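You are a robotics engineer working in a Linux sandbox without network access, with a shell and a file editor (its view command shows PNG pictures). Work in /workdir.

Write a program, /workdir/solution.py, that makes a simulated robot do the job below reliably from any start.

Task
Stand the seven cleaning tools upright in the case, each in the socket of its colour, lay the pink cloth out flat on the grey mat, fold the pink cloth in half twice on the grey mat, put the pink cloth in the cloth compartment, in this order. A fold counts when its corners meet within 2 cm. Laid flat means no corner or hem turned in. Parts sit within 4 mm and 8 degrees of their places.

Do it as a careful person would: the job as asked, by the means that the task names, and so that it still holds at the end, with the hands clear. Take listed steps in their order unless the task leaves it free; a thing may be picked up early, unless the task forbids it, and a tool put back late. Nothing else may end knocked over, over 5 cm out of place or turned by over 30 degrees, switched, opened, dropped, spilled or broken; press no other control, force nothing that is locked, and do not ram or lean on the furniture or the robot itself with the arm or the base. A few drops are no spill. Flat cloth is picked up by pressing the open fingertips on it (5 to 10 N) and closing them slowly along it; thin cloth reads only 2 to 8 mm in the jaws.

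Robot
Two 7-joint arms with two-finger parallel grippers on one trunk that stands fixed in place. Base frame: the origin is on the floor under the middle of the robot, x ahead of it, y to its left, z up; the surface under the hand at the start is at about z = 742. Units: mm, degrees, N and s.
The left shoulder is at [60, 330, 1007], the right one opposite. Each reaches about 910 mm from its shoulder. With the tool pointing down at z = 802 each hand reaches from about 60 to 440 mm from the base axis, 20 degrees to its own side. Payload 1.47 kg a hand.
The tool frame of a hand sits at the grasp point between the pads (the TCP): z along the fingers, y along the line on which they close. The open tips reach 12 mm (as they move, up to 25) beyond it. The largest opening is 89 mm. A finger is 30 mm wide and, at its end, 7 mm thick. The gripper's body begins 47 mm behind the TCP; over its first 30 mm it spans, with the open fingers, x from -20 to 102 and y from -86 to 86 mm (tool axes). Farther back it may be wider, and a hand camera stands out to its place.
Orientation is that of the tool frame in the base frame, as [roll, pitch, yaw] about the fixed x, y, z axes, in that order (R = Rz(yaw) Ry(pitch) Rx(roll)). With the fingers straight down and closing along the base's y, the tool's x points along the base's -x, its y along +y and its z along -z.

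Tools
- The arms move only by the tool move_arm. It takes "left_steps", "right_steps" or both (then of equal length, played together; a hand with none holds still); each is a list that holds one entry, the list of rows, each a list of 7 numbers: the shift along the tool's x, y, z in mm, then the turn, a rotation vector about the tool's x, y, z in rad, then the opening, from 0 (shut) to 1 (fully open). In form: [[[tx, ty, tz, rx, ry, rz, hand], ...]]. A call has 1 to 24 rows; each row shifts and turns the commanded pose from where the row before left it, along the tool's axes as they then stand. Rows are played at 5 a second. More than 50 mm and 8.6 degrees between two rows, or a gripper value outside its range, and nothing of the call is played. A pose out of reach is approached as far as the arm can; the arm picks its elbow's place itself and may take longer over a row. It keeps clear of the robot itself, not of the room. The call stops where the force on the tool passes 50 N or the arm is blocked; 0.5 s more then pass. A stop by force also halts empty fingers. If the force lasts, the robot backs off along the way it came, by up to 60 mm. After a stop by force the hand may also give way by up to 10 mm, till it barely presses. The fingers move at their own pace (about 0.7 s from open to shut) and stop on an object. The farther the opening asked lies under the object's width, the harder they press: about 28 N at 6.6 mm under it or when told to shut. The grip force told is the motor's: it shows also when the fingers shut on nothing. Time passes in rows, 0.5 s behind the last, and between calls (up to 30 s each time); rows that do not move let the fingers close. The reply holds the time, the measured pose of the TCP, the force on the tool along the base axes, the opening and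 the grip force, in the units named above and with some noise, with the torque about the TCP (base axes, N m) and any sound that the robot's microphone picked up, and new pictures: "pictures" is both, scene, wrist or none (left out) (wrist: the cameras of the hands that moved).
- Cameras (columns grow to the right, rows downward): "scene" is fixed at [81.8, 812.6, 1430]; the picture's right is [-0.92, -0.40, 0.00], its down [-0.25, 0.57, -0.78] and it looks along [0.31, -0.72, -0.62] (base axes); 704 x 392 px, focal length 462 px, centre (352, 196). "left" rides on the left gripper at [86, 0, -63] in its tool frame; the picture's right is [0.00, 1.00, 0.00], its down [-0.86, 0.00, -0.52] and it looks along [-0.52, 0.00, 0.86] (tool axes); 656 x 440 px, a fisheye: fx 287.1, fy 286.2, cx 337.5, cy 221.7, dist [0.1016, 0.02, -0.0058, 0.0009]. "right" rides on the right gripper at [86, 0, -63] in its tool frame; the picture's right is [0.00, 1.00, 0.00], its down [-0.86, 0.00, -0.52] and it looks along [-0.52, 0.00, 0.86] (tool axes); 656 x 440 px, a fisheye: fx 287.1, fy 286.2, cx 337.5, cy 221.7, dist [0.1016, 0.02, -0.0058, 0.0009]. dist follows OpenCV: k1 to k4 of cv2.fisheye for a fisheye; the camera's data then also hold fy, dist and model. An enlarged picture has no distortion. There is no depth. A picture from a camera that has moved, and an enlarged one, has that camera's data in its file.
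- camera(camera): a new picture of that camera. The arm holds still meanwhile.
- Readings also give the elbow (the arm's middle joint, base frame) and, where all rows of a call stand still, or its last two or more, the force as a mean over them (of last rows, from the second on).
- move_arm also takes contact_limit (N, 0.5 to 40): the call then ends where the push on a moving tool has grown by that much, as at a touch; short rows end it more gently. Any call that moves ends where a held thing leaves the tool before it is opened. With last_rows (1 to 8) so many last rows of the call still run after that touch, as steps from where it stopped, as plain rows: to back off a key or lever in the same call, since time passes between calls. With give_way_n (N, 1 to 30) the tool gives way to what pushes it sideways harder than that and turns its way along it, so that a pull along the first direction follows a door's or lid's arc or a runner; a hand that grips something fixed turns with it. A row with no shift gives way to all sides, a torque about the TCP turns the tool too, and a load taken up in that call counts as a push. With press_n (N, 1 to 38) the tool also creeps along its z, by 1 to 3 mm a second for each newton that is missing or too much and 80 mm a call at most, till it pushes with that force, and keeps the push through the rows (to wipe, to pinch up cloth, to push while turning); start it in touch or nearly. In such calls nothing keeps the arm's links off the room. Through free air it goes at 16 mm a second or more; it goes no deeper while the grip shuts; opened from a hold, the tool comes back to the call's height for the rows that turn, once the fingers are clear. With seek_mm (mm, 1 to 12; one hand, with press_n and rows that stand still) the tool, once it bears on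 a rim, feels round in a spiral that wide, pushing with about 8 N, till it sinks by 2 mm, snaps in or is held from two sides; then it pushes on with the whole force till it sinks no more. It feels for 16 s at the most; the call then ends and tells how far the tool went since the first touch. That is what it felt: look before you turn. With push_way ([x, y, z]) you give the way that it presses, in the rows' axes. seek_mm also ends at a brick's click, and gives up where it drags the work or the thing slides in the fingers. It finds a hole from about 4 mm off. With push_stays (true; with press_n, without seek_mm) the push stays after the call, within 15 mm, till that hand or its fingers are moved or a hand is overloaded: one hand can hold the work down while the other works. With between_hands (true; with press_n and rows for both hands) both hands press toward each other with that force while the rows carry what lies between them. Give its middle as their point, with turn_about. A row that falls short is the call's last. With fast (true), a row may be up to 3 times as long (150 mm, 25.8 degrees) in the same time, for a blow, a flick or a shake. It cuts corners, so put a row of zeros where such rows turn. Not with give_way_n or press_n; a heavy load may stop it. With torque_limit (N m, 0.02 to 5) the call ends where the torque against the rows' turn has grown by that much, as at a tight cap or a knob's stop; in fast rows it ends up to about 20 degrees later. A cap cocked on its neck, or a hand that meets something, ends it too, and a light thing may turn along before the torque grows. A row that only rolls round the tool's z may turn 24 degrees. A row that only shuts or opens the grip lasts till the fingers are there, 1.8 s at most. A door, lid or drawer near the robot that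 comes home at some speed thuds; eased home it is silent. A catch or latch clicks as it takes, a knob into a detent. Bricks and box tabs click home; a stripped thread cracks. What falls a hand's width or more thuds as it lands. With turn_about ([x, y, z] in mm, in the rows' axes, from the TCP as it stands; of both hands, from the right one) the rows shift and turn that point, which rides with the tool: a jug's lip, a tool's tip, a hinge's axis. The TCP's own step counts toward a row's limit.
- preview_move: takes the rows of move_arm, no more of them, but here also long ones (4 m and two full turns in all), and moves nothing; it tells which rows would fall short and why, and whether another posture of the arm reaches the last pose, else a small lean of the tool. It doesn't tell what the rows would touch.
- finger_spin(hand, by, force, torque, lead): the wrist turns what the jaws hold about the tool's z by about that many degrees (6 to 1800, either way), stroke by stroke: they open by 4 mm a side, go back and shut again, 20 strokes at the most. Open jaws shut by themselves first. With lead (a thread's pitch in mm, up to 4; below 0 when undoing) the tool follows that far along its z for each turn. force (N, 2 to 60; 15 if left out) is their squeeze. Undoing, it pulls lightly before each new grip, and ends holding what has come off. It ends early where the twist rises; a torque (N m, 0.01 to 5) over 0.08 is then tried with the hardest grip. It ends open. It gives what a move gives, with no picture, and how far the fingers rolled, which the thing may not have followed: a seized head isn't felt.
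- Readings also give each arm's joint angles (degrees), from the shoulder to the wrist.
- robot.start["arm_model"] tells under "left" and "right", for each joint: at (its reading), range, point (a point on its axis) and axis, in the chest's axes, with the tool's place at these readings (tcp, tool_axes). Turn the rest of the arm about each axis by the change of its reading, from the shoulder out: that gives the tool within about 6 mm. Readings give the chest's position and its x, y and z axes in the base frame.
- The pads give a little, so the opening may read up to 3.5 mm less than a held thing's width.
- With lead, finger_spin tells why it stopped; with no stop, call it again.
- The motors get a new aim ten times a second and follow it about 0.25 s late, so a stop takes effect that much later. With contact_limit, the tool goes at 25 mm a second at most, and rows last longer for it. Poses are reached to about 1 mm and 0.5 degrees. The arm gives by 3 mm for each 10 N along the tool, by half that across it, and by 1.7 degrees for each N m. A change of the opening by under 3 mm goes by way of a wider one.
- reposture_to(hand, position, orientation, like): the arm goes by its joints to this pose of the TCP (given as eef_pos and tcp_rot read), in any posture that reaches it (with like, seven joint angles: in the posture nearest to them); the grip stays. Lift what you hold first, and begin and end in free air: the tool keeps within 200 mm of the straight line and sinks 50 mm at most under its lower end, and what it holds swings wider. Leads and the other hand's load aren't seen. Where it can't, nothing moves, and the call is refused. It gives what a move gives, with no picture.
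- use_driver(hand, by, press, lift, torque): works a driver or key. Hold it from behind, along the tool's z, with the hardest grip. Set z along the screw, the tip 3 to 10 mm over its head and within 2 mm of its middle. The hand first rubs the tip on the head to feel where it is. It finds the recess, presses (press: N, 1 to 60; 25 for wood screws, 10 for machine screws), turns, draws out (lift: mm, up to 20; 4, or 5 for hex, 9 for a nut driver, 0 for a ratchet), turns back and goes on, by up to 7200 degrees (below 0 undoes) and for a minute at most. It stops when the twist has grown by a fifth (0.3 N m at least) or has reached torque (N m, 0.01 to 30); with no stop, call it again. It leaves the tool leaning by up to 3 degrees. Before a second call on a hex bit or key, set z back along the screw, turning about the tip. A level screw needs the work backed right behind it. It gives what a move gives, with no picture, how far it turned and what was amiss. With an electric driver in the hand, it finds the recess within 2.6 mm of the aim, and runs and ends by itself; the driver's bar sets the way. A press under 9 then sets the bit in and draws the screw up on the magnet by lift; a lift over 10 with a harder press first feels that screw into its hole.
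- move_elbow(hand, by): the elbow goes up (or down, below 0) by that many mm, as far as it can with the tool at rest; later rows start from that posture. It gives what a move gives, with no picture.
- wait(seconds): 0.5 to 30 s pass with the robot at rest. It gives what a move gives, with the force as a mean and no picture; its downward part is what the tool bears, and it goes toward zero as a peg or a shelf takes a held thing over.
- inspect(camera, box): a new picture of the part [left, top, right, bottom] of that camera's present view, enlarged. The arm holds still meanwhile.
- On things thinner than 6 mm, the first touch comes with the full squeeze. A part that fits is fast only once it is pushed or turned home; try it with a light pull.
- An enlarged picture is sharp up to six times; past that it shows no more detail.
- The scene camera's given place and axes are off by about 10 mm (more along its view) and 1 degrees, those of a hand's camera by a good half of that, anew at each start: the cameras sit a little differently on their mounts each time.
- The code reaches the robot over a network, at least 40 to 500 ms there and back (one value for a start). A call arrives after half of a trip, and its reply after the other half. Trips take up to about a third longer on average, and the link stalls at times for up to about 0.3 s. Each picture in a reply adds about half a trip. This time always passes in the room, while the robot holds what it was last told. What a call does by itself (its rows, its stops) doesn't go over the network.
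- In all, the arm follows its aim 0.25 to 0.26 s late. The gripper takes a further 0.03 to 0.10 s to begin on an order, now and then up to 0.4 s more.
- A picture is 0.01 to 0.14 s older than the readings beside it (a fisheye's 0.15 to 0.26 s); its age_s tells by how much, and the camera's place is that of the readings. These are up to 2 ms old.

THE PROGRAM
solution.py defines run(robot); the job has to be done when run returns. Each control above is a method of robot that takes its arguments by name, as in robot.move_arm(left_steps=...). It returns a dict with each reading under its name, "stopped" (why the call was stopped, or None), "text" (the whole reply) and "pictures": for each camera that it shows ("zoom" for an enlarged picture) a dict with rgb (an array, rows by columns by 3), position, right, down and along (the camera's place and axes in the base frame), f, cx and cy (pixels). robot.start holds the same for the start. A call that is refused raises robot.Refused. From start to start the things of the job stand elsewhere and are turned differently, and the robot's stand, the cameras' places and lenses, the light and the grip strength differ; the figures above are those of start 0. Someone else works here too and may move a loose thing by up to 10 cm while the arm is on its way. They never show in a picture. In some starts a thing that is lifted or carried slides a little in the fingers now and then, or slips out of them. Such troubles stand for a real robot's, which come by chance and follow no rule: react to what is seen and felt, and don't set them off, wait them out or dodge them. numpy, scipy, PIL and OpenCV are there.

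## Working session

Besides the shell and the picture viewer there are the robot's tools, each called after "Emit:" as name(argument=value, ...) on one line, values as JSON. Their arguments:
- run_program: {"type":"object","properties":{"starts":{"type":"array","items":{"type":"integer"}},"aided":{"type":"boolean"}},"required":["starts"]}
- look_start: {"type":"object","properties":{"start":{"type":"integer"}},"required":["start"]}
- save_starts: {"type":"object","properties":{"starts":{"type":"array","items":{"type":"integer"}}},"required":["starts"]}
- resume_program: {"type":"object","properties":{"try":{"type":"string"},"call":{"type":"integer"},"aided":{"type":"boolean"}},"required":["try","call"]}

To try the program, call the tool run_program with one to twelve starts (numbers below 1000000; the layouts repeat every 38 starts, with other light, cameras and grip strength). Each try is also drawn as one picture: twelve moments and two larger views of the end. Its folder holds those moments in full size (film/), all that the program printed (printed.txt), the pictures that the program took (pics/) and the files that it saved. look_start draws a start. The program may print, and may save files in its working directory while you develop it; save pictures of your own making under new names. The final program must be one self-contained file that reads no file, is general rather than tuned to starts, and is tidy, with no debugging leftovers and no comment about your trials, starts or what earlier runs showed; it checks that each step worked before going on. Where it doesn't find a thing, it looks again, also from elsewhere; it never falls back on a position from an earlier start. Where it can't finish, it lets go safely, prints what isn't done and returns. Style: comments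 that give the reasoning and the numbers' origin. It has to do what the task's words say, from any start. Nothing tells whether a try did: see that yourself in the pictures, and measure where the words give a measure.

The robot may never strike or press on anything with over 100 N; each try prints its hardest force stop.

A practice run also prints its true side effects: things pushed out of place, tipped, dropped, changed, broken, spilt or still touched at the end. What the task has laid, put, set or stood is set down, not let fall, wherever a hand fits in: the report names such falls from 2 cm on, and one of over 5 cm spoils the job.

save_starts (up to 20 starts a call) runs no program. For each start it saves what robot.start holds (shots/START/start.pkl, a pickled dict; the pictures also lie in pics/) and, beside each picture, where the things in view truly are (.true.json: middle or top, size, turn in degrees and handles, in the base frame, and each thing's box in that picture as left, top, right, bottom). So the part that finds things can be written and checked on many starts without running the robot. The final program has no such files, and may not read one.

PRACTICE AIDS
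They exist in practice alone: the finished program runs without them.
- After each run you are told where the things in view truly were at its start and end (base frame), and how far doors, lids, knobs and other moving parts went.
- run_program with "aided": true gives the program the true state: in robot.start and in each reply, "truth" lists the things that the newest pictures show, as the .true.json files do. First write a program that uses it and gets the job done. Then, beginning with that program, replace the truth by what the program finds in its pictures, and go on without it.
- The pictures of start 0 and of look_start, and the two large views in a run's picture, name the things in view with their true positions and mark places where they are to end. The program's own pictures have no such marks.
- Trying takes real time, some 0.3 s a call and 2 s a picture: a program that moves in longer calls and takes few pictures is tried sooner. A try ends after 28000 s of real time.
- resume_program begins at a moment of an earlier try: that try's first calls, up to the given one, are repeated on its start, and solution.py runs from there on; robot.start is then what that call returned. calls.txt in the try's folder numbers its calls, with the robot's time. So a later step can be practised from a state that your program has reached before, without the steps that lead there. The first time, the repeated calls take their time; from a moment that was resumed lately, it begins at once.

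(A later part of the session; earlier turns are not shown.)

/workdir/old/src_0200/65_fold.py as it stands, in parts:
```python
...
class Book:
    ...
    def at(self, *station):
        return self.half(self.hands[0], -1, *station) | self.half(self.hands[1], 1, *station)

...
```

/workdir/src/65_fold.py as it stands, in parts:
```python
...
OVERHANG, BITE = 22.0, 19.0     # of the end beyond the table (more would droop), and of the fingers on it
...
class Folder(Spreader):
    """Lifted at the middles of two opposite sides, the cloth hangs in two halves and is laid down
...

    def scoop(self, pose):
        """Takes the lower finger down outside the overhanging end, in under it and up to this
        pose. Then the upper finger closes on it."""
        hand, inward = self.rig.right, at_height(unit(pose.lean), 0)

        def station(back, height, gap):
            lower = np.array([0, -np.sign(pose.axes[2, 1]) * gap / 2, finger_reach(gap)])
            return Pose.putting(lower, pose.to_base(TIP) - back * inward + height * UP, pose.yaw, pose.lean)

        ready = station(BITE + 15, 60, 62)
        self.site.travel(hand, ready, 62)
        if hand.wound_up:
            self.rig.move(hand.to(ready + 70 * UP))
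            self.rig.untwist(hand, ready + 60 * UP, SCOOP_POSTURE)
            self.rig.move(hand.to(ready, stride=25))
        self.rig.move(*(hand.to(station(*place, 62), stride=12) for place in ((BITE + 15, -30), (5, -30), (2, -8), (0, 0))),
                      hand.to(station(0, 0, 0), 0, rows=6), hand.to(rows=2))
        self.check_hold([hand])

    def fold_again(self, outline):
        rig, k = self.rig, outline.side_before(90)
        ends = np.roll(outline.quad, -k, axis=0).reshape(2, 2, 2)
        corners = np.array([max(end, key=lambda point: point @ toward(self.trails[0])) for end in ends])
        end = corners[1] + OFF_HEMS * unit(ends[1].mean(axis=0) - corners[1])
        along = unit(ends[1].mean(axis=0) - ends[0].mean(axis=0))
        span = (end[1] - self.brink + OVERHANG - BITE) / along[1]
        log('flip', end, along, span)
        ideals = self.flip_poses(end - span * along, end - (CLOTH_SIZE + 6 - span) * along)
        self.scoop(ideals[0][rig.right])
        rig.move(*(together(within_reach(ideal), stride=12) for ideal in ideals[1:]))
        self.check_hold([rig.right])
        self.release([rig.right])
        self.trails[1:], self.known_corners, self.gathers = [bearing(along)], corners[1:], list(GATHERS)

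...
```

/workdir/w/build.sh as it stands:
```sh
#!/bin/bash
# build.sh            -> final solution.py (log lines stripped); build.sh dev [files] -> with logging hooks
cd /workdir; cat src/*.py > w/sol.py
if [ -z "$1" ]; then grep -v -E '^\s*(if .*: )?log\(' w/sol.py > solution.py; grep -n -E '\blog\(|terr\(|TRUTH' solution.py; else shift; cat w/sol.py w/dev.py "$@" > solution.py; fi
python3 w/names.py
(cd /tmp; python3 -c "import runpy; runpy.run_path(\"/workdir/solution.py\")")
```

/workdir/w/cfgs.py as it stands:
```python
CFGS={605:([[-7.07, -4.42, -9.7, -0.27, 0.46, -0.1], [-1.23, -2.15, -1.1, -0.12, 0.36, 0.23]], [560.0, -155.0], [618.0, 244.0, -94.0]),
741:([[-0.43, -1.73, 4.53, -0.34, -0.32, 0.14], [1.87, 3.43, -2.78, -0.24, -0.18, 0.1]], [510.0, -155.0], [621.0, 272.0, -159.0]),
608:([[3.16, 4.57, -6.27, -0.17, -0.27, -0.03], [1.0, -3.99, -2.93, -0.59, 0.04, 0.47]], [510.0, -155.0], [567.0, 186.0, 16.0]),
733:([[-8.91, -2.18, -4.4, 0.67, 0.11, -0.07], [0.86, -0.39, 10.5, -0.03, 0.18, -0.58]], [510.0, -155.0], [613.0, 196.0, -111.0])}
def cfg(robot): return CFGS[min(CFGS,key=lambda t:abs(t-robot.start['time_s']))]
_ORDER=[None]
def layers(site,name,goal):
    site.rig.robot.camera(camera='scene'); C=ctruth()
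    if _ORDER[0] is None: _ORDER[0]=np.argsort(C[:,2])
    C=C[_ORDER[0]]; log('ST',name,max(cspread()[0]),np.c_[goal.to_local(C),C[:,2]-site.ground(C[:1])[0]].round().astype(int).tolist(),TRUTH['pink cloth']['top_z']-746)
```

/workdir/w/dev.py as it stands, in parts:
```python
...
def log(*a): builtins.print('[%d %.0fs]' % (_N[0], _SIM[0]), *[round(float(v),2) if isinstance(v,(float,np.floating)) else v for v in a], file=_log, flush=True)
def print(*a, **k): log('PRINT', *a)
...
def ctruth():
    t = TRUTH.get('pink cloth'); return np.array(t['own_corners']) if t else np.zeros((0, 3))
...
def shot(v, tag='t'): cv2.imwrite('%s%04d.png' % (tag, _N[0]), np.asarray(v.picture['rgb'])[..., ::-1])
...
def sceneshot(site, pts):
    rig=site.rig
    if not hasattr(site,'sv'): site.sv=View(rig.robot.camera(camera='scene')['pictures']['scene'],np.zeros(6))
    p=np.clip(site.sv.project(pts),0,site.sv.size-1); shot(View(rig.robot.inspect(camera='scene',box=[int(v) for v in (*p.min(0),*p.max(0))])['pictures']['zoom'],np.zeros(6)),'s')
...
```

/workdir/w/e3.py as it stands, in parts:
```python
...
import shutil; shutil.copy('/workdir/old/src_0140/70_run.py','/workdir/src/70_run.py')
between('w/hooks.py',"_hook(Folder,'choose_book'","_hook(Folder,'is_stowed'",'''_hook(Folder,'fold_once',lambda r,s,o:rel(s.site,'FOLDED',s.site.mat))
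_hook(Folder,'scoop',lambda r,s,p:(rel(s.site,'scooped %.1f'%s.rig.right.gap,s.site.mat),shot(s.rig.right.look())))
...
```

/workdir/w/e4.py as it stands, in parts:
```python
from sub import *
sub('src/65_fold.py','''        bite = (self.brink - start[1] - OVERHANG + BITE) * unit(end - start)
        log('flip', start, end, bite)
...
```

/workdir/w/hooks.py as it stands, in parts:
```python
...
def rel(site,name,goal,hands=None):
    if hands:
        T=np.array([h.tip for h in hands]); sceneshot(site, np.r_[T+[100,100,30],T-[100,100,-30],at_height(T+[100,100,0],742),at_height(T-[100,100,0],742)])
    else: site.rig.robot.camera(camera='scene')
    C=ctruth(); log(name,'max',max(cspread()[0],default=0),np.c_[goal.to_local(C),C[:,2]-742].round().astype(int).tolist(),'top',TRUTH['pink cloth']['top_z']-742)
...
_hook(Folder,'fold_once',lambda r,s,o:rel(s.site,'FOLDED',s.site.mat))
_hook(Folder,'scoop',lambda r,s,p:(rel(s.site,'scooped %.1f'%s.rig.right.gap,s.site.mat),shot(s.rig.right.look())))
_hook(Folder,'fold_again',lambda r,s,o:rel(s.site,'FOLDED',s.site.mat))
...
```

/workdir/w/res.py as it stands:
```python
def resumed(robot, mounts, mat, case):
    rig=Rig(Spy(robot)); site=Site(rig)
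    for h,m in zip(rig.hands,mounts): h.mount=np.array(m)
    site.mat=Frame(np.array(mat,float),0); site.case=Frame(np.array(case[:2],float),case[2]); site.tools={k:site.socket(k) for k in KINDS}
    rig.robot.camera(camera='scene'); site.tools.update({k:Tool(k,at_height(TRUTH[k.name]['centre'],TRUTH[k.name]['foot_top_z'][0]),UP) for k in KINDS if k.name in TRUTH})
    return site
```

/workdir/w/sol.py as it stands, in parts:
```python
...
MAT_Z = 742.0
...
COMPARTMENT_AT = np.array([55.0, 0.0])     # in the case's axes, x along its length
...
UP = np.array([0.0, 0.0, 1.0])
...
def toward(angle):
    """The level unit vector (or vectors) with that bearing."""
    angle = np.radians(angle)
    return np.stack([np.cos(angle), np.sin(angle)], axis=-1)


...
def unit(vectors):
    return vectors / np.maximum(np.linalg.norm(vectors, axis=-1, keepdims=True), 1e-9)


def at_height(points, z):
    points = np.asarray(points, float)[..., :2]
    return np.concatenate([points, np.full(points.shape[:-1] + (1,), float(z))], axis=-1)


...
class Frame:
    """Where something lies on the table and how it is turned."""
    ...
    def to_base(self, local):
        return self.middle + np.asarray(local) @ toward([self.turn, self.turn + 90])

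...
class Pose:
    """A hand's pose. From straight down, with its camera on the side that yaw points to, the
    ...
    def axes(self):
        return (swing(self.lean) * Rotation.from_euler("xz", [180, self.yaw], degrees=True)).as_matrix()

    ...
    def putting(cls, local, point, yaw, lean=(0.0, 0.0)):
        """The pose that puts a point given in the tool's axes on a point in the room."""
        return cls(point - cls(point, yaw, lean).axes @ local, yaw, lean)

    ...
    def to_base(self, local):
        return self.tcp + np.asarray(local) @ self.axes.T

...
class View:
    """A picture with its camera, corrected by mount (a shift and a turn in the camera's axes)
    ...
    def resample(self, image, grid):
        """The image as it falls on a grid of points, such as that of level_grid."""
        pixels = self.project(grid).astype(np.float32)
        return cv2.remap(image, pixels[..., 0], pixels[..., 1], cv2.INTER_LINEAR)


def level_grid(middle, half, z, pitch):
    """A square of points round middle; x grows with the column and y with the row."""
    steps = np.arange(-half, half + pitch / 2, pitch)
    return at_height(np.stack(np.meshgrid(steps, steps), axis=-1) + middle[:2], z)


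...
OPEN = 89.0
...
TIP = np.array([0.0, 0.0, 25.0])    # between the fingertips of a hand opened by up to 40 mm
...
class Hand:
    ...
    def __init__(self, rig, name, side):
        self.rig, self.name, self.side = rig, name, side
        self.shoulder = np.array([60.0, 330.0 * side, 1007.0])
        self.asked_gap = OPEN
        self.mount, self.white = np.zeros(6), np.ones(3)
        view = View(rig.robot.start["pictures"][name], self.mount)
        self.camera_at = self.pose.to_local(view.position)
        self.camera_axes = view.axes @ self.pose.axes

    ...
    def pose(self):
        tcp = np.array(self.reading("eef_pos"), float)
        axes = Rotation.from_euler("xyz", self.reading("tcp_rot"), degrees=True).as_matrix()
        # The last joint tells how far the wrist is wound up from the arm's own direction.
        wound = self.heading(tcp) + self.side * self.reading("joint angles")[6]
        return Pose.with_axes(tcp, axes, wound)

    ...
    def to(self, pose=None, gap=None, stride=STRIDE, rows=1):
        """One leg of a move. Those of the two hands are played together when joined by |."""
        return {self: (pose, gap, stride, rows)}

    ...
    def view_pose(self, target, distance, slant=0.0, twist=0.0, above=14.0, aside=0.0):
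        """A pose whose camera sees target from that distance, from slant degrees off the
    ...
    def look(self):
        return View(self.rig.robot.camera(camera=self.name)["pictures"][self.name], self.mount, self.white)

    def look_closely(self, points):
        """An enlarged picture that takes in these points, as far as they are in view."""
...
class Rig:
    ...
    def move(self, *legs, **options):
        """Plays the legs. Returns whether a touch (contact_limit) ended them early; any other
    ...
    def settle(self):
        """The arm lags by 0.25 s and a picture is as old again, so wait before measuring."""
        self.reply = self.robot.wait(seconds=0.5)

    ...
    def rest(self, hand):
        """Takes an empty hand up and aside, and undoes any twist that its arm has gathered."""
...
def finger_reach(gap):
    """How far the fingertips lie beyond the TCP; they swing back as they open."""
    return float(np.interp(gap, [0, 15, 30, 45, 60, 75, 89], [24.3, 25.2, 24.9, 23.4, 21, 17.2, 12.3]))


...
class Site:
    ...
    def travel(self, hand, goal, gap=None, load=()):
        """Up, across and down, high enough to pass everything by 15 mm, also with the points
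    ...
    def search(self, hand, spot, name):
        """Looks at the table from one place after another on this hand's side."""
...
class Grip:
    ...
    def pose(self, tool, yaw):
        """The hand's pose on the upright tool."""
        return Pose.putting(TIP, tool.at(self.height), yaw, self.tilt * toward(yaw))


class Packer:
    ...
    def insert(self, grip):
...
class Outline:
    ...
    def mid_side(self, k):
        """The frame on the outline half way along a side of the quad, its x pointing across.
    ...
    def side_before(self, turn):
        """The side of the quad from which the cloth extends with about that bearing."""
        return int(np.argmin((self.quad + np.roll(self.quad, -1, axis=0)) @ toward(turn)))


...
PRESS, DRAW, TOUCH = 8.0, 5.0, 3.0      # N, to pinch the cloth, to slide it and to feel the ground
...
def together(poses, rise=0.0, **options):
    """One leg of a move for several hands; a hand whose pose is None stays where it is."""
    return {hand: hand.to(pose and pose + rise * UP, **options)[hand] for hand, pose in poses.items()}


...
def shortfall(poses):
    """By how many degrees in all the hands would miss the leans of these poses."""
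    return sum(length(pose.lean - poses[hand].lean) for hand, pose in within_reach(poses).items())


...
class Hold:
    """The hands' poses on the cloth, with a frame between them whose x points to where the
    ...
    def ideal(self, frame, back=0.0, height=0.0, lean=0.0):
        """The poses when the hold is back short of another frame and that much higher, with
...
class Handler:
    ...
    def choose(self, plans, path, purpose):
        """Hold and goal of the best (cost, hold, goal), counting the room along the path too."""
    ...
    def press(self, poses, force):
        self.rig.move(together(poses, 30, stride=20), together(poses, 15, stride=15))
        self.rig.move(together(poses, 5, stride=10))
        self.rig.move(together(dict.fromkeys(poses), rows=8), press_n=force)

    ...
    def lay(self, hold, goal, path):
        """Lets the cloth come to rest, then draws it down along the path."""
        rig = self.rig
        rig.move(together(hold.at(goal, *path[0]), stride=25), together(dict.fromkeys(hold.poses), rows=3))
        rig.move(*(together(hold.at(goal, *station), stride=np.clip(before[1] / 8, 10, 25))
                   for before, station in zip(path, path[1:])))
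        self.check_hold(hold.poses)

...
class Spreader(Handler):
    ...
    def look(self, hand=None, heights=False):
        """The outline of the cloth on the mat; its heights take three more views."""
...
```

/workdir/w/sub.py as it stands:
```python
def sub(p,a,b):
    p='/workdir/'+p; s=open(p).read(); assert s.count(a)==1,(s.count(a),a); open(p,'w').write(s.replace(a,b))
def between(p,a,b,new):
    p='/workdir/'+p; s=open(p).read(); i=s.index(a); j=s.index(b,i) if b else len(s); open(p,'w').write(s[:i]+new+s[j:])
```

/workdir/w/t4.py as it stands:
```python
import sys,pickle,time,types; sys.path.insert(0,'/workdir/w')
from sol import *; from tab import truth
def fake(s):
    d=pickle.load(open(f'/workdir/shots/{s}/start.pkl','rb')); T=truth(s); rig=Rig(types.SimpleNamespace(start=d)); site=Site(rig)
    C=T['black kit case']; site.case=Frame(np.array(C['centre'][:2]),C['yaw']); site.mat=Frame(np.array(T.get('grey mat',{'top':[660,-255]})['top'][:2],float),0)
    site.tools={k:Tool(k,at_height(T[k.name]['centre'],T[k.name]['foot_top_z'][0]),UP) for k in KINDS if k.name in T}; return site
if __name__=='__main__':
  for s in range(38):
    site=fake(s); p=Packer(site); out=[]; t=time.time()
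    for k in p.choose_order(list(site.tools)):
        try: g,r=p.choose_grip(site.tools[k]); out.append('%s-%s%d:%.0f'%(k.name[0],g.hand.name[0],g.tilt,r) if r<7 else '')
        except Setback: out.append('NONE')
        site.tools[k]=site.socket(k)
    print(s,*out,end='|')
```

```bash
cd /workdir; python3 - <<'E'
import sys; sys.path.insert(0,'w')
from sub import sub
sub('src/65_fold.py','def scoop(self, pose):','def scoop(self, hand, pose):')
sub('src/65_fold.py','hand, inward = self.rig.right, at_height(unit(pose.lean), 0)','inward = at_height(unit(pose.lean), 0)')
sub('src/65_fold.py','self.scoop(ideals[0][rig.right])','self.scoop(rig.right, ideals[0][rig.right])')
sub('w/hooks.py',"lambda r,s,p:(rel(s.site,'scooped %.1f'%s.rig.right.gap,s.site.mat),shot(s.rig.right.look()))","lambda r,s,h,p:(rel(s.site,'scooped %.1f'%h.gap,s.site.mat),shot(h.look()))")
E
cat > w/e.py <<'E'
TPATH=((172,290,-40),(172,185,-40),(155,140,-35),(100,85,-25),(35,38,-10),(0,20,0))
def run(robot):
    site=resumed(robot,*cfg(robot)); f=Folder(site); rig=site.rig; hand=rig.left; case=site.case
    def photo(p):
        rig.rest(rig.right); rig.move(hand.to(hand.view_pose(at_height(p,755),260,20),OPEN)); rig.settle(); shot(hand.look_closely(level_grid(p,95,755,95)),'z')
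    def side():
        T=hand.tip; sceneshot(site,np.array([T+[90,90,50],T-[90,90,-50],T+[90,90,-150],T-[90,90,150]])); shot(hand.look(),'z')
    try:
        o=f.look(); f.trails=[180,90]; ex=site.mat.middle[0]-210; E=Frame(np.array([ex,0.]),0)
        a=o.mid_side(o.side_before(0)); layers(site,'start',E); rig.rest(rig.right)
        fr=Frame(a.to_base((42,0)),a.turn); log('ST',a,o.quad)
        p=Pose.putting(finger_reach(70)*UP,at_height(fr.middle,MAT_Z+5),fr.turn)
        site.travel(hand,p+60*UP,70); f.press({hand:p},DRAW); layers(site,'pressed',E)
        way=ex-OVERHANG-a.middle[0]
        for sh in (0.2,0.8):
            rig.move(hand.to(hand.pose+np.array([way*sh,0,0]),stride=5),press_n=DRAW); layers(site,'drag',E)
        rig.move(hand.to(hand.pose+20*UP,stride=8),hand.to(hand.pose+90*UP)); layers(site,'free',E); photo(np.array([ex+40,a.middle[1]]))
        C=ctruth(); y=np.median(C[:,1])-24
        sp=Pose.putting(TIP,np.array([ex-3,y,MAT_Z]),-90,65*toward(5))
        f.scoop(hand,sp); layers(site,'scooped %.1f'%hand.gap,E); side()
        frame=Frame(np.array([ex-3,y]),-42); hold=Hold(frame,{hand:Pose.putting(TIP,at_height(frame.middle,MAT_Z),-90,25*toward(0))})
        plans=[]
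        for dg in (45,-45,135,-135):
            tr=case.turn+dg+3; goal=Frame(case.to_base(COMPARTMENT_AT)-55*toward(tr),tr)
            plans.append((abs(dg)/180+sum(shortfall(hold.ideal(goal,*s)) for s in TPATH)/40,hold,goal))
        hold,goal=f.choose(plans,TPATH,'x'); log('ST goal',goal.turn-case.turn,hold.leaning,[shortfall(hold.ideal(goal,*s)) for s in TPATH])
        rig.move(hand.to(sp+15*UP,stride=8),hand.to(Pose.putting(TIP,at_height(frame.to_base((30,0)),MAT_Z+70),-90,np.array([25,20])),stride=15),*(together(hold.at(frame,0.6*b,*r),stride=20) for b,*r in TPATH[2::-1]))
        rig.settle(); layers(site,'hang %.1f'%hand.gap,frame); side()
        f.lay(hold,goal,TPATH); layers(site,'laid',goal); side()
        p=hand.pose; rig.move(hand.to(gap=16,rows=3),hand.to(p+-45*p.axes[:,2],stride=6),hand.to(p+-45*p.axes[:,2]+60*UP)); rig.settle(); layers(site,'released',goal); photo(goal.to_base((55,0)))
    except Exception:
        log(traceback.format_exc())
E
w/build.sh dev w/cfgs.py w/res.py w/hooks.py w/e.py
```

```text
(no output)
```

Emit:
resume_program(try="087_start72", call=366, aided=true)

```text
start 72: the program ran to its end; ended at 645 s after 30 calls; force stops 0; side effects: none; picture: runs/101_start72/film.png
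truly, at the start (base frame, mm): black kit case middle [567.0, 186.0, 755.0], turned 16.0 degrees; blue screen spray middle [555.0, 417.0, 788.0], turned -69.0 degrees; red air duster middle [351.0, 394.0, 792.0], turned -154.0 degrees; purple dropper bottle middle [362.0, 148.0, 779.0], turned -159.0 degrees; yellow keyboard brush middle [411.0, 353.0, 783.0], turned -110.0 degrees; green gel pot middle [448.0, 433.0, 768.0], turned 152.0 degrees; orange swab tube middle [311.0, 117.0, 782.0], turned -117.0 degrees; teal lens pen middle [321.0, 239.0, 778.0], turned 50.0 degrees; pink cloth middle [526.0, -103.0, 762.0], its own corners [[477.0, -30.0, 753.0], [516.0, -92.0, 743.0], [469.0, -133.0, 754.0], [602.0, -35.0, 743.0]], 26% lying open; grey mat top [510.0, -155.0, 742.0], turned -90.0 degrees; cloth compartment top [619.0, 201.0, 746.0], turned 16.0 degrees
truly, at the end (base frame, mm): black kit case middle [567.0, 186.0, 755.0], turned 16.0 degrees; blue screen spray middle [433.0, 211.0, 794.0], turned -97.0 degrees; red air duster middle [449.0, 151.0, 798.0], turned 148.0 degrees; purple dropper bottle middle [467.0, 91.0, 785.0], turned -179.0 degrees; yellow keyboard brush middle [482.0, 232.0, 789.0], turned 177.0 degrees; green gel pot middle [493.0, 188.0, 774.0], turned 119.0 degrees; orange swab tube middle [508.0, 143.0, 788.0], turned -135.0 degrees; teal lens pen middle [519.0, 100.0, 784.0], turned 44.0 degrees; pink cloth middle [379.0, -160.0, 750.0], its own corners [[282.0, -119.0, 738.0], [349.0, -93.0, 743.0], [335.0, -92.0, 743.0], [315.0, -94.0, 742.0]], 27% lying open; grey mat top [510.0, -155.0, 742.0], turned -90.0 degrees; cloth compartment top [619.0, 201.0, 746.0], turned 16.0 degrees
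truly, parts that move: light switch rocker turns from -7 (shut) to 7 (open) degrees: 7 at the start, 7 to 7 on the way, 7 at the end
```

```bash
cd /workdir; d=$(ls -d runs/101_*); grep -v '  \. ' $d/log.txt | cut -c1-200; python3 w/mont.py 4 400 $(ls $d/[sz]0*.png | awk -F/ '{print substr($NF,2) " " $0}' | sort | cut -d' ' -f2)
```

```text
[10 615s] outline area 0.23 open 0.24 top 771.0 truth [[351, -92, 753], [349, -92, 743], [351, -92, 745], [353, -93, 748]]
[11 615s] ST start 10 [[49, -92, 1], [51, -92, 3], [53, -93, 6], [51, -92, 11]] 25.0
[12 618s] ST Frame(middle=array([ 344.9, -161.6]), turn=-0.235169556837186) [[ 339.5 -232.2]
 [ 469.3 -230.3]
 [ 474.1  -93.9]
 [ 349.4  -91. ]]
[18 628s] ST pressed 16 [[49, -92, 1], [51, -92, 3], [53, -94, 11], [52, -95, 17]] 27.0
[20 629s] ST drag 20 [[49, -92, 1], [46, -92, 3], [43, -94, 10], [41, -96, 19]] 30.0
[22 632s] ST drag 67 [[50, -93, 1], [36, -91, 1], [16, -93, 0], [-16, -105, 9]] 45.0
[24 634s] ST free 72 [[49, -93, 1], [35, -92, 1], [15, -94, 0], [-18, -119, -4]] 42.0
[30 645s] Traceback (most recent call last):
  File "solution.py", line 2624, in run
    f.scoop(hand,sp); layers(site,'scooped %.1f'%hand.gap,E); side()
    ~~~~~~~^^^^^^^^^
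  File "solution.py", line 2522, in g
    r = f(*a, **k); _safe(after, r, *a, **k); return r
  File "solution.py", line 2284, in scoop
    self.rig.move(*(hand.to(station(*place, 62), stride=12) for place in ((BITE + 15, -30), (5, -30), (2, -8), (0, 0))),
    ~~~~~~~~~~~~~^^^^^^^^^^^^^^^^^^^^^^^^^^^^^^^^^^^^^^^^^^^^^^^^^^^^^^^^^^^^^^^^^^^^^^^^^^^^^^^^^^^^^^^^^^^^^^^^^^^^^^^
                  hand.to(station(0, 0, 0), 0, rows=6), hand.to(rows=2))
                  ^^^^^^^^^^^^^^^^^^^^^^^^^^^^^^^^^^^^^^^^^^^^^^^^^^^^^^
  File "solution.py", line 457, in move
    raise FellShort(f"the {hand.name} arm fell short")
<run_path>.FellShort: the left arm fell short
```

View /workdir/w/a.png

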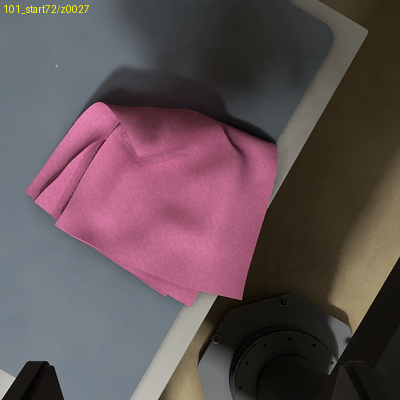

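```bash
cd /workdir; grep '  \. ' runs/101_*/log.txt | tail -4 | cut -c1-520; cd w; cat > t32.py <<'E'
from t8 import *
ims=[]
for s in (0,34):
    site=fake(s); st=site.rig.robot.start
    v=View(st['pictures']['scene'],np.zeros(6)); m=np.array([100,-100.])
    g=level_grid(m,350,740,1.0); im=np.clip(v.resample(v.rgb,g)/255,0,1)**.5*255; im=np.ascontiguousarray(im.astype('u1')[...,::-1])
    for x in range(-200,700,50): c=int(x-m[0]+350); cv2.line(im,(c,200),(c,212),(0,255,0)); cv2.putText(im,str(x),(c-12,226),0,.4,(0,255,0))
    ims.append(im)
cv2.imwrite('a.png',np.hstack(ims))
E
python3 t32.py
```

```text
[25 637s]   . e_arm 11  2r L [293.2 -75.4 912.6] F[ 0.5 -0.2 -0.2] g88.8/0 J[ 31 -11  32 149  20  12 -16]  
[28 639s]   . e_arm 1  1r L [293.4 -75.6 912.4] F[0.  0.7 0.3] g88.8/0 J[ 31 -11  32 149  20  12 -15]  
[29 643s]   . e_arm 13  2r L [ 257.1 -124.7  840. ] F[ 0.7 -0.4  0.7] g61.5/0 J[ 49  37  47 120 -87  93  54]  
[30 645s]   . e_arm 22  1r L [ 258.8 -124.   758.9] F[-0.2  0.2 -0.1] g61.5/0 J[ 53  48  42 116 -93  94  61]  
```

View /workdir/w/a.png

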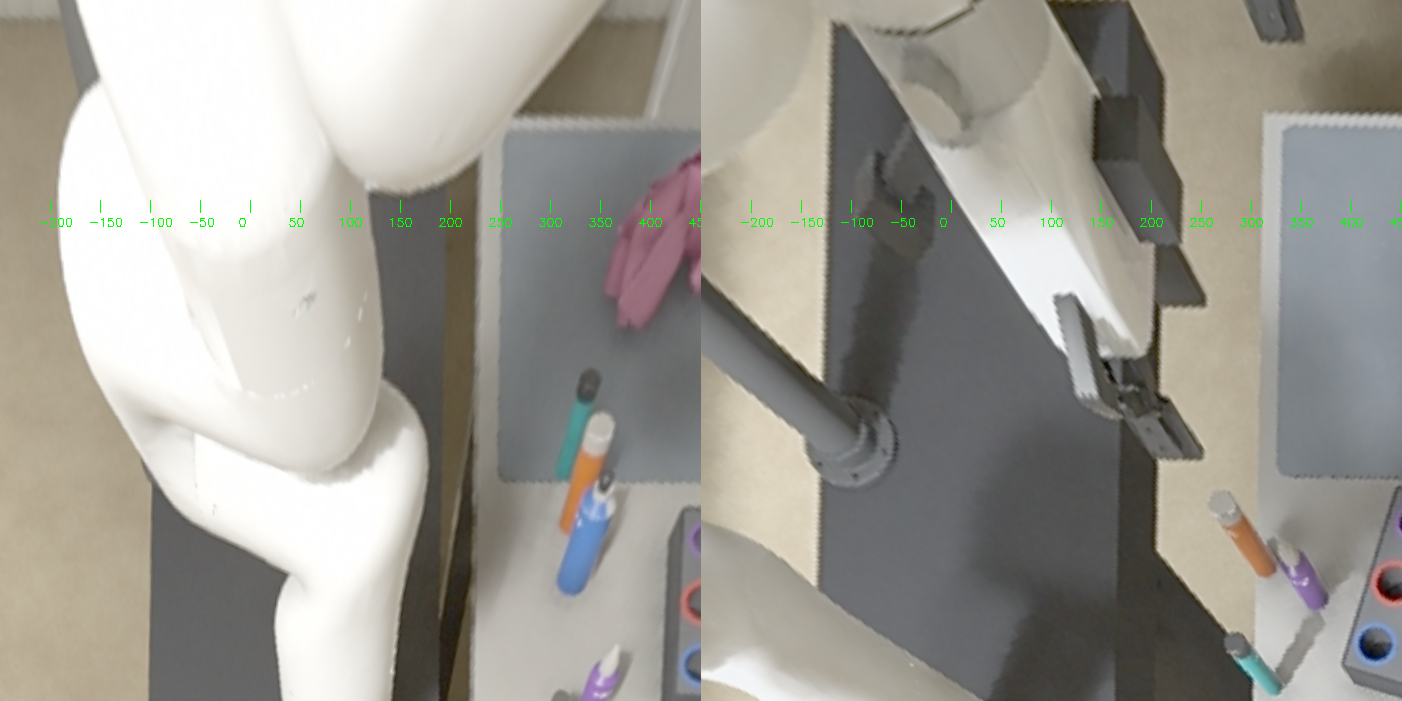

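```bash
cd /workdir; cat > w/pz.py <<'E'
import sys,re,glob,numpy as np
for r in sys.argv[1:]:
  for d in sorted(glob.glob(f'/workdir/runs/{r}*')):
    A=open(d+'/log.txt').read()
    for m in re.finditer(r'\] stow ',A):
      try:
        L=A[m.start():]; L=L[:L.index('STOWED')+80]
        if '] stow ' in L[5:]: continue
        ls=[x for x in L.split('\n') if "'press_n'" in x]
        f=lambda l:'%s/%s'%(re.search(r'[LR] \[([^]]*)\]',l)[1].split()[2],re.search(r'F\[([^]]*)\]',l)[1].split()[2])
        print(d.split('/')[-1].replace('_start','_'),*map(f,ls),'S',re.search(r'(\d+)\], array',L)[1])
      except Exception as e: pass
E
python3 w/pz.py 097 098 099 100; grep -v '  \. ' runs/088_*/log.txt runs/095_*/log.txt runs/089_*/log.txt | grep ST | cut -c6-150 | sed 's/_start..\/log.txt//' | head -50
```

```text
088:[24 636s] ST before 10 [[-23, -1, 1], [-22, 0, 3], [-20, 1, 6], [-21, 0, 11]] 25.0
088:[41 668s] ST laid 13 [[-18, 0, 16], [-22, 2, 18], [-15, 1, 29], [-17, -1, 25]] 43.0
088:[44 671s] ST released 33 [[-21, 6, 1], [-24, 23, 11], [-13, 8, 29], [-19, 0, 34]] 50.0
088:[54 685s] ST pat66 41 [[-24, -6, 1], [-25, 22, 4], [-19, 12, 24], [-17, -2, 37]] 40.0
088:[59 691s] ST pat42 34 [[-24, -12, 1], [-27, 22, 6], [-23, 6, 11], [-20, -3, 13]] 27.0
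088:[64 697s] ST pat18 36 [[-24, -14, 1], [-27, 22, 7], [-23, 6, 8], [-21, -3, 10]] 27.0
088:[69 702s] ST pat-4 36 [[-25, -12, 1], [-28, 24, 6], [-24, 8, 6], [-23, -2, 7]] 27.0
088:[80 719s] ST stroked 22 [[-47, -3, 1], [-40, 15, 1], [-52, 2, 15], [-46, -4, 5]] 34.0
095:[10 618s] ST ---- gap 74 bite 18 tilt 0 [129.8 136.3 124.6 141.6]
095:[18 631s] ST patted 9 [[-18, -1, 1], [-16, 0, 3], [-14, 1, 6], [-15, 1, 10]] 25.0
095:[24 642s] ST closed   g5.7 (-14, -2, -1) ( -9,  0, -7) ( -9,  2,-22) (-10,  2,-33)
095:[26 643s] ST up10     g5.7 (-13, -1, -1) ( -8, -1, -7) ( -9,  1,-22) (-10,  1,-33)
095:[28 644s] ST up30     g5.7 (-13, -1,  0) ( -8, -1, -7) ( -8,  2,-21) (-10,  1,-32)
095:[30 646s] ST up74     g5.7 (-13, -1,  0) ( -8, -1, -7) ( -9,  2,-22) (-10,  2,-33)
095:[32 648s] ST up133    g5.7 (-13, -1,  0) ( -8, -1, -8) ( -9,  1,-22) (-10,  2,-33)
095:[34 650s] ST up178    g5.7 (-13, -1, -1) ( -8, -1, -7) ( -9,  2,-22) (-11,  1,-33)
095:[36 652s] ST up290    g5.7 (-13, -2, -1) ( -8, -1, -7) ( -9,  1,-22) (-11,  2,-33)
095:[38 657s] ST wait     g5.7 (-13, -2, -1) ( -8, -1, -7) ( -9,  1,-22) (-11,  2,-33)
095:[44 666s] ST laid     g5.7 (-13, -1,  0) ( -9, -1, -7) ( -9,  1,-22) (-10,  2,-33)
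095:[52 677s] ST end 24 [[0, 34, 1], [-6, 29, 1], [-9, 19, 7], [-8, 12, 7]] 27.0
095:[59 689s] ST ---- gap 74 bite 18 tilt 0 [129.9 127.9 112.4 144.3]
095:[67 702s] ST patted 26 [[-5, 14, 1], [-12, 10, 1], [-13, -3, 5], [-11, -11, 2]] 24.0
095:[73 718s] ST closed   g8.0 ( -3, -2,  0) (  1, -3, -4) ( -9,  2,-14) ( -9,  3,-16)
095:[75 719s] ST up10     g5.7 ( -3, -1,  0) (  2, -2, -3) (-10,  1,-14) ( -9,  2,-15)
095:[77 721s] ST up30     g5.7 ( -2,  0, -1) (  2, -2, -4) ( -8,  1,-14) ( -9,  2,-16)
095:[79 722s] ST up70     g5.7 ( -2,  0,  0) (  2, -2, -3) ( -9,  2,-15) ( -9,  3,-16)
095:[81 724s] ST up125    g5.7 ( -2,  0,  0) (  2, -2, -3) ( -9,  1,-14) ( -9,  3,-15)
095:[83 726s] ST up180    g5.7 ( -3,  0,  1) (  1, -1, -3) (-10,  1,-13) (-10,  2,-15)
095:[85 728s] ST up260    g5.7 ( -3,  0,  1) (  1, -2, -3) ( -9,  1,-14) (-10,  3,-15)
095:[87 732s] ST wait     g5.7 ( -3,  0,  1) (  1, -2, -3) ( -9,  1,-14) (-11,  2,-15)
095:[91 740s] ST laid     g5.0 ( -2,  0,  0) (  1, -2, -4) ( -9,  1,-14) ( -9,  2,-16)
095:[99 751s] ST end 35 [[-4, 19, 1], [-12, 4, 1], [3, -1, 3], [-7, -16, 3]] 33.0
089:[10 615s] ST start 10 [[-24, -1, 1], [-22, 0, 3], [-20, 1, 6], [-22, 0, 11]] 25.0
089:[17 624s] ST crease0 10 [[-24, -1, 1], [-22, 0, 3], [-20, 1, 6], [-22, 0, 11]] 26.0
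089:[24 634s] ST crease0 10 [[-24, -1, 1], [-22, 0, 3], [-20, 1, 6], [-22, 0, 11]] 25.0
089:[50 674s] ST before 10 [[-23, -1, 1], [-22, 1, 3], [-20, 2, 6], [-22, 1, 11]] 25.0
089:[67 705s] ST laid 20 [[-19, 2, 16], [-14, 2, 29], [-11, -1, 26], [-12, -1, 35]] 44.0
089:[70 708s] ST released 33 [[-27, 3, 2], [-24, 1, 19], [-11, 7, 31], [-14, -8, 29]] 36.0
089:[77 718s] ST pat0 19 [[-29, -1, 1], [-28, -3, 5], [-13, 8, 9], [-15, -11, 9]] 29.0
089:[82 725s] ST pat30 20 [[-29, -3, 1], [-28, -5, 5], [-14, 4, 7], [-14, -13, 10]] 29.0
```

```bash
cd /workdir; for s in 304 305 309 310 312; do echo == $s; grep -v '  \. ' runs/100_start$s/log.txt | awk '/\] flip/{f=1} f' | grep -E 'flat\? 0\.[12]|pinched|outline area|far |again' | grep -A4 -E 'flat\? 0\.[12]' | grep -v -E '^--|flat\?' | cut -c1-150; done
```

```text
== 304
== 305
[544 909s] outline area 0.26 open 0.25 top 771.0 truth [[397, -49, 750], [412, -73, 751], [411, -40, 757], [410, -46, 760]]
[562 934s] pinched r 9.6 corner [-90.5 -19.9  41.6]
[569 952s] outline area 0.25 open 0.22 top 910.0 truth [[522, -126, 744], [582, -134, 743], [652, -250, 777], [641, -204, 835]]
[569 952s] far 196.1 [(np.float64(0.72), array([195.2,  17.6]), array([33. , 49.5]))] [np.float64(0.63), np.float64(0.82), np.float64(0.63), np.float6
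== 309
[440 804s] outline area 0.22 open 0.22 top 770.0 truth [[395, -93, 761], [409, -88, 743], [403, -93, 743], [404, -92, 747]]
[458 834s] pinched r 2.4 corner [-73.2 -52.5  47.2]
[465 854s] outline area 0.27 open 0.29 top 908.0 truth [[716, -268, 874], [541, -157, 746], [576, -127, 755], [634, -225, 763]]
[465 854s] far 187.35 [(np.float64(0.81), array([182.7, -41.2]), array([41.5, 94.5])), (np.float64(0.41), array([184. ,   6.8]), array([99., 17.]))] [
== 310
[411 671s] outline area 0.24 open 0.24 top 768.0 truth [[388, 4, 768], [385, 1, 743], [391, 6, 743], [395, -3, 747]]
[429 697s] pinched r 9.8 corner [-16.1 -15.7  19.2]
[437 718s] outline area 0.35 open 0.3 top 906.0 truth [[616, -235, 865], [573, -132, 750], [502, 23, 743], [523, -93, 743]]
[437 718s] far 296.93 [(np.float64(0.62), array([295.8, -25.9]), array([52., 74.]))] [np.float64(1.19), np.float64(0.13), np.float64(1.21), np.float64
[564 976s] outline area 0.26 open 0.26 top 768.0 truth [[374, 31, 748], [376, 22, 757], [363, 6, 743], [368, 31, 749]]
[582 1002s] pinched r 9.9 corner [ 11.8 -14.6  10.2]
[589 1022s] outline area 0.43 open 0.35 top 903.0 truth [[621, -161, 743], [632, -232, 884], [581, -57, 743], [400, -53, 743]]
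[589 1022s] far 298.17 [(np.float64(0.53), array([280.5, 101.1]), array([ 68. , 183.5]))] [np.float64(0.16), np.float64(0.07), np.float64(0.16), np.fl
== 312
[465 892s] outline area 0.26 open 0.26 top 768.0 truth [[388, -55, 756], [403, -46, 743], [403, -42, 746], [390, -56, 752]]
[484 932s] pinched l 5.5 corner [-15.9  33.3  20.8]
[491 950s] outline area 0.29 open 0.25 top 905.0 truth [[663, 92, 858], [512, -42, 743], [511, -57, 743], [660, 83, 849]]
[491 950s] far 231.49 [(np.float64(0.55), array([223.8,  52.2]), array([217.5,  67. ]))] [np.float64(0.19), np.float64(0.4), np.float64(1.28), np.floa
```

```bash
cd /workdir; cat > w/pz.py <<'E'
import sys,re,glob,numpy as np
for r in sys.argv[1:]:
  for d in sorted(glob.glob(f'/workdir/runs/{r}*')):
    A=open(d+'/log.txt').read()
    for m in re.finditer(r'\] stow ',A):
      try:
        L=A[m.start():]; L=L[:L.index('STOWED')+80]
        if '] stow ' in L[5:]: continue
        ls=[x for x in L.split('\n') if "'press_n'" in x]
        f=lambda l:'%s/%s'%(re.search(r'[LR] \[([^]]*)\]',l)[1].split()[2],re.search(r'F\[([^]]*)\]',l)[1].split()[2])
        print(d.split('/')[-1].replace('_start','_'),f(ls[0]),f(ls[-1]),'S',re.search(r'STOWED \w+ \(\[[^]]*?(\d+)\]',L)[1],*re.findall(r' g([\d.]+)/',L[L.index('pinched')-250:])[:8])
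      except Exception as e: pass
E
python3 w/pz.py 097 098 099 100; grep -E 'TEST|hang|STOWED|TIPS' runs/100_start315/log.txt | tail -8 | cut -c1-170
```

```text
097_154 770.8/5.1 775.6/4.3 S 12 3.7 3.7 3.7 3.7 3.0 3.0 3.0 3.0
097_156 770.8/4.8 775.8/5.1 S 15 5.9 6.1 3.9 3.7 3.7 3.7 3.7 20.0
097_158 760.4/7.3 774.9/4.8 S 17 3.1 3.1 3.1 3.1 3.1 3.1 3.1 2.6
097_161 770.8/5.1 774.6/4.8 S 54 4.7 4.7 4.7 4.1 4.1 4.1 4.1 19.5
097_170 770.8/4.9 774.8/4.8 S 14 6.1 5.6 5.6 5.6 5.6 4.7 3.1 3.1
097_172 771./5.4 774.8/4.7 S 18 4.4 2.2 2.2 2.2 2.2 2.2 2.2 20.4
097_175 770.7/5.6 774.9/5. S 16 6.2 5.9 5.9 5.9 5.4 3.7 3.7 3.7
097_180 771./4.6 775.1/5.6 S 8 3.6 3.6 3.6 3.6 3.1 3.1 3.1 20.1
097_184 770.9/4.2 775./5.9 S 14 5.6 5.6 5.6 5.6 4.8 2.9 2.9 2.9
098_238 770.8/5.5 774.7/6. S 18 6.9 6.0 6.0 6.0 4.0 4.0 4.0 4.0
098_242 771./5.7 775.2/4.4 S 30 7.5 4.5 4.5 4.5 4.5 4.5 4.5 4.5
098_245 771./3.9 777.4/4.9 S 16 7.8 3.4 3.4 3.4 3.3 3.3 3.3 3.3
098_249 771.1/5.5 774.5/6. S 44 5.8 5.1 5.1 5.1 3.8 3.8 3.8 3.8
098_250 770.7/4.7 776.6/4. S 22 5.0 5.0 5.0 5.0 5.0 3.5 3.5 3.5
098_255 770.9/3.4 775.7/4.3 S 21 5.2 5.2 5.2 4.6 3.7 3.7 3.7 3.7
098_261 770.8/5.2 774.6/4.9 S 13 7.4 4.8 4.8 4.7 4.7 4.7 4.7 20.6
098_263 770.8/5.6 774.6/4.5 S 14 5.8 5.8 5.0 5.0 4.1 4.1 4.1 19.6
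099_268 770.9/3.5 774.8/4. S 28 7.1 3.6 3.6 3.6 3.2 3.2 3.2 3.2
099_270 760.5/7. 775.5/4.2 S 17 7.3 7.3 7.3 7.3 6.7 6.7 6.5 6.5
099_273 770.7/5.7 774.8/5.2 S 12 7.6 3.7 3.7 3.7 3.5 3.5 3.5 20.4
099_276 760.7/6.1 774.9/4.8 S 13 6.4 4.0 4.0 4.0 4.0 4.0 4.0 4.0
099_281 771.1/4.4 774.8/6. S 13 7.0 6.6 6.6 6.6 3.8 3.8 3.8 3.8
100_306 770.8/5.2 774.6/5.2 S 9 7.3 4.2 4.2 4.2 3.5 3.5 3.5 3.5
100_307 770.9/4.5 774.9/4.1 S 31 3.4 3.4 3.1 3.1 3.1 3.1 3.1 3.1
100_309 771./5.5 775.4/5.7 S 31 8.2 4.1 4.1 4.1 4.1 4.1 4.1 4.1
100_311 770.8/5. 775.2/4.5 S 31 6.5 3.4 3.4 3.4 2.9 2.9 2.9 20.2
100_311 770.9/4. 775.9/4.5 S 13 6.4 4.0 3.7 3.7 3.7 3.7 3.7 20.5
100_313 770.8/4.7 775.6/4.7 S 53 6.0 6.0 5.4 5.4 5.1 5.1 5.1 20.0
100_314 771.1/3.9 775./5.3 S 11 7.4 4.0 3.6 3.6 3.6 3.4 3.4 3.4
100_315 770.9/4.2 776.8/5.5 S 20 7.2 4.4 4.4 4.4 3.9 3.9 3.9 3.9
[379 608s] TIPS 55 7.67 true 8
[384 615s] TIPS -55 3.4 true 8
[410 655s] TEST [[-4, 1, -1], [-2, -1, -16], [-4, -1, -17], [-5, 1, -21]]
[413 658s] hang max 19 [[92, -4, 313], [87, 0, 295], [92, -1, 309], [94, -1, 309]] top 318.0
[439 708s] TIPS 0 16.73 true 20
[443 712s] TIPS 55 15.67 true 20
[447 716s] TIPS -55 20.09 true 20
[447 716s] STOWED False ([8, 9, 16, 16, 17, 20], [12.0, 6.0, 5.0, 6.0]) [[56.0, 64.0], [59.0, 44.0], [70.0, 58.0], [60.0, 60.0]]
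```

```bash
cd /workdir; wc -l src/*.py; cat src/70_run.py; cat w/build.sh
```

```text
   252 src/10_base.py
   231 src/20_rig.py
   142 src/30_find.py
   141 src/32_toolsee.py
   258 src/35_site.py
   242 src/40_tools.py
   221 src/50_clothsee.py
   252 src/55_handling.py
   415 src/60_cloth.py
   268 src/65_fold.py
    41 src/70_run.py
  2463 total
# ------------------------------------------------------------------------------------------
# The job
# ------------------------------------------------------------------------------------------
PATIENCE = 3000.0       # s; without a setback the job takes a quarter of that


def run(robot):
    troubles = Setback, robot.Refused

    def make_safe(let_go):
        for _ in range(3):
            try:
                return let_go()
            except troubles as trouble:
                print(f"While letting go: {trouble}")

    def persist(step, let_go, tries, until=np.inf):
        """Repeats a step, each time from a new look, till it tells that its work is done."""
        for _ in range(tries):
            try:
                if step():
                    return True
            except troubles as trouble:
                print(f"Setback: {trouble}")
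                make_safe(let_go)
            if site.rig.reply["time_s"] > until:
                break
        return False

    site = Site(Rig(robot))
    packer, folder = Packer(site), Folder(site)
    packed = persist(site.survey, packer.let_go, 3) and persist(packer.step, packer.let_go, 14)
    stowed = packed and persist(folder.step, folder.let_go, 60, robot.start["time_s"] + PATIENCE)
    # The cloth has been carried past the tools, so they get a last look.
    packed = persist(packer.step, packer.let_go, 4) if stowed else packed
    make_safe(packer.let_go)

    undone = [f"stand the {kind.name} in its socket" for kind in KINDS if not (packed or site.packed(kind))]
    if not stowed:
        undone += ["lay the cloth out flat and fold it", "fold it a second time", "put it in its compartment"][len(folder.trails):]
    print("Not done: " + "; ".join(undone) if undone else "The kit is packed.")
#!/bin/bash
# build.sh            -> final solution.py (log lines stripped); build.sh dev [files] -> with logging hooks
cd /workdir; cat src/*.py > w/sol.py
if [ -z "$1" ]; then grep -v -E '^\s*(if .*: )?log\(' w/sol.py > solution.py; grep -n -E '\blog\(|terr\(|TRUTH' solution.py; else shift; cat w/sol.py w/dev.py "$@" > solution.py; fi
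python3 w/names.py
(cd /tmp; python3 -c "import runpy; runpy.run_path(\"/workdir/solution.py\")")
```

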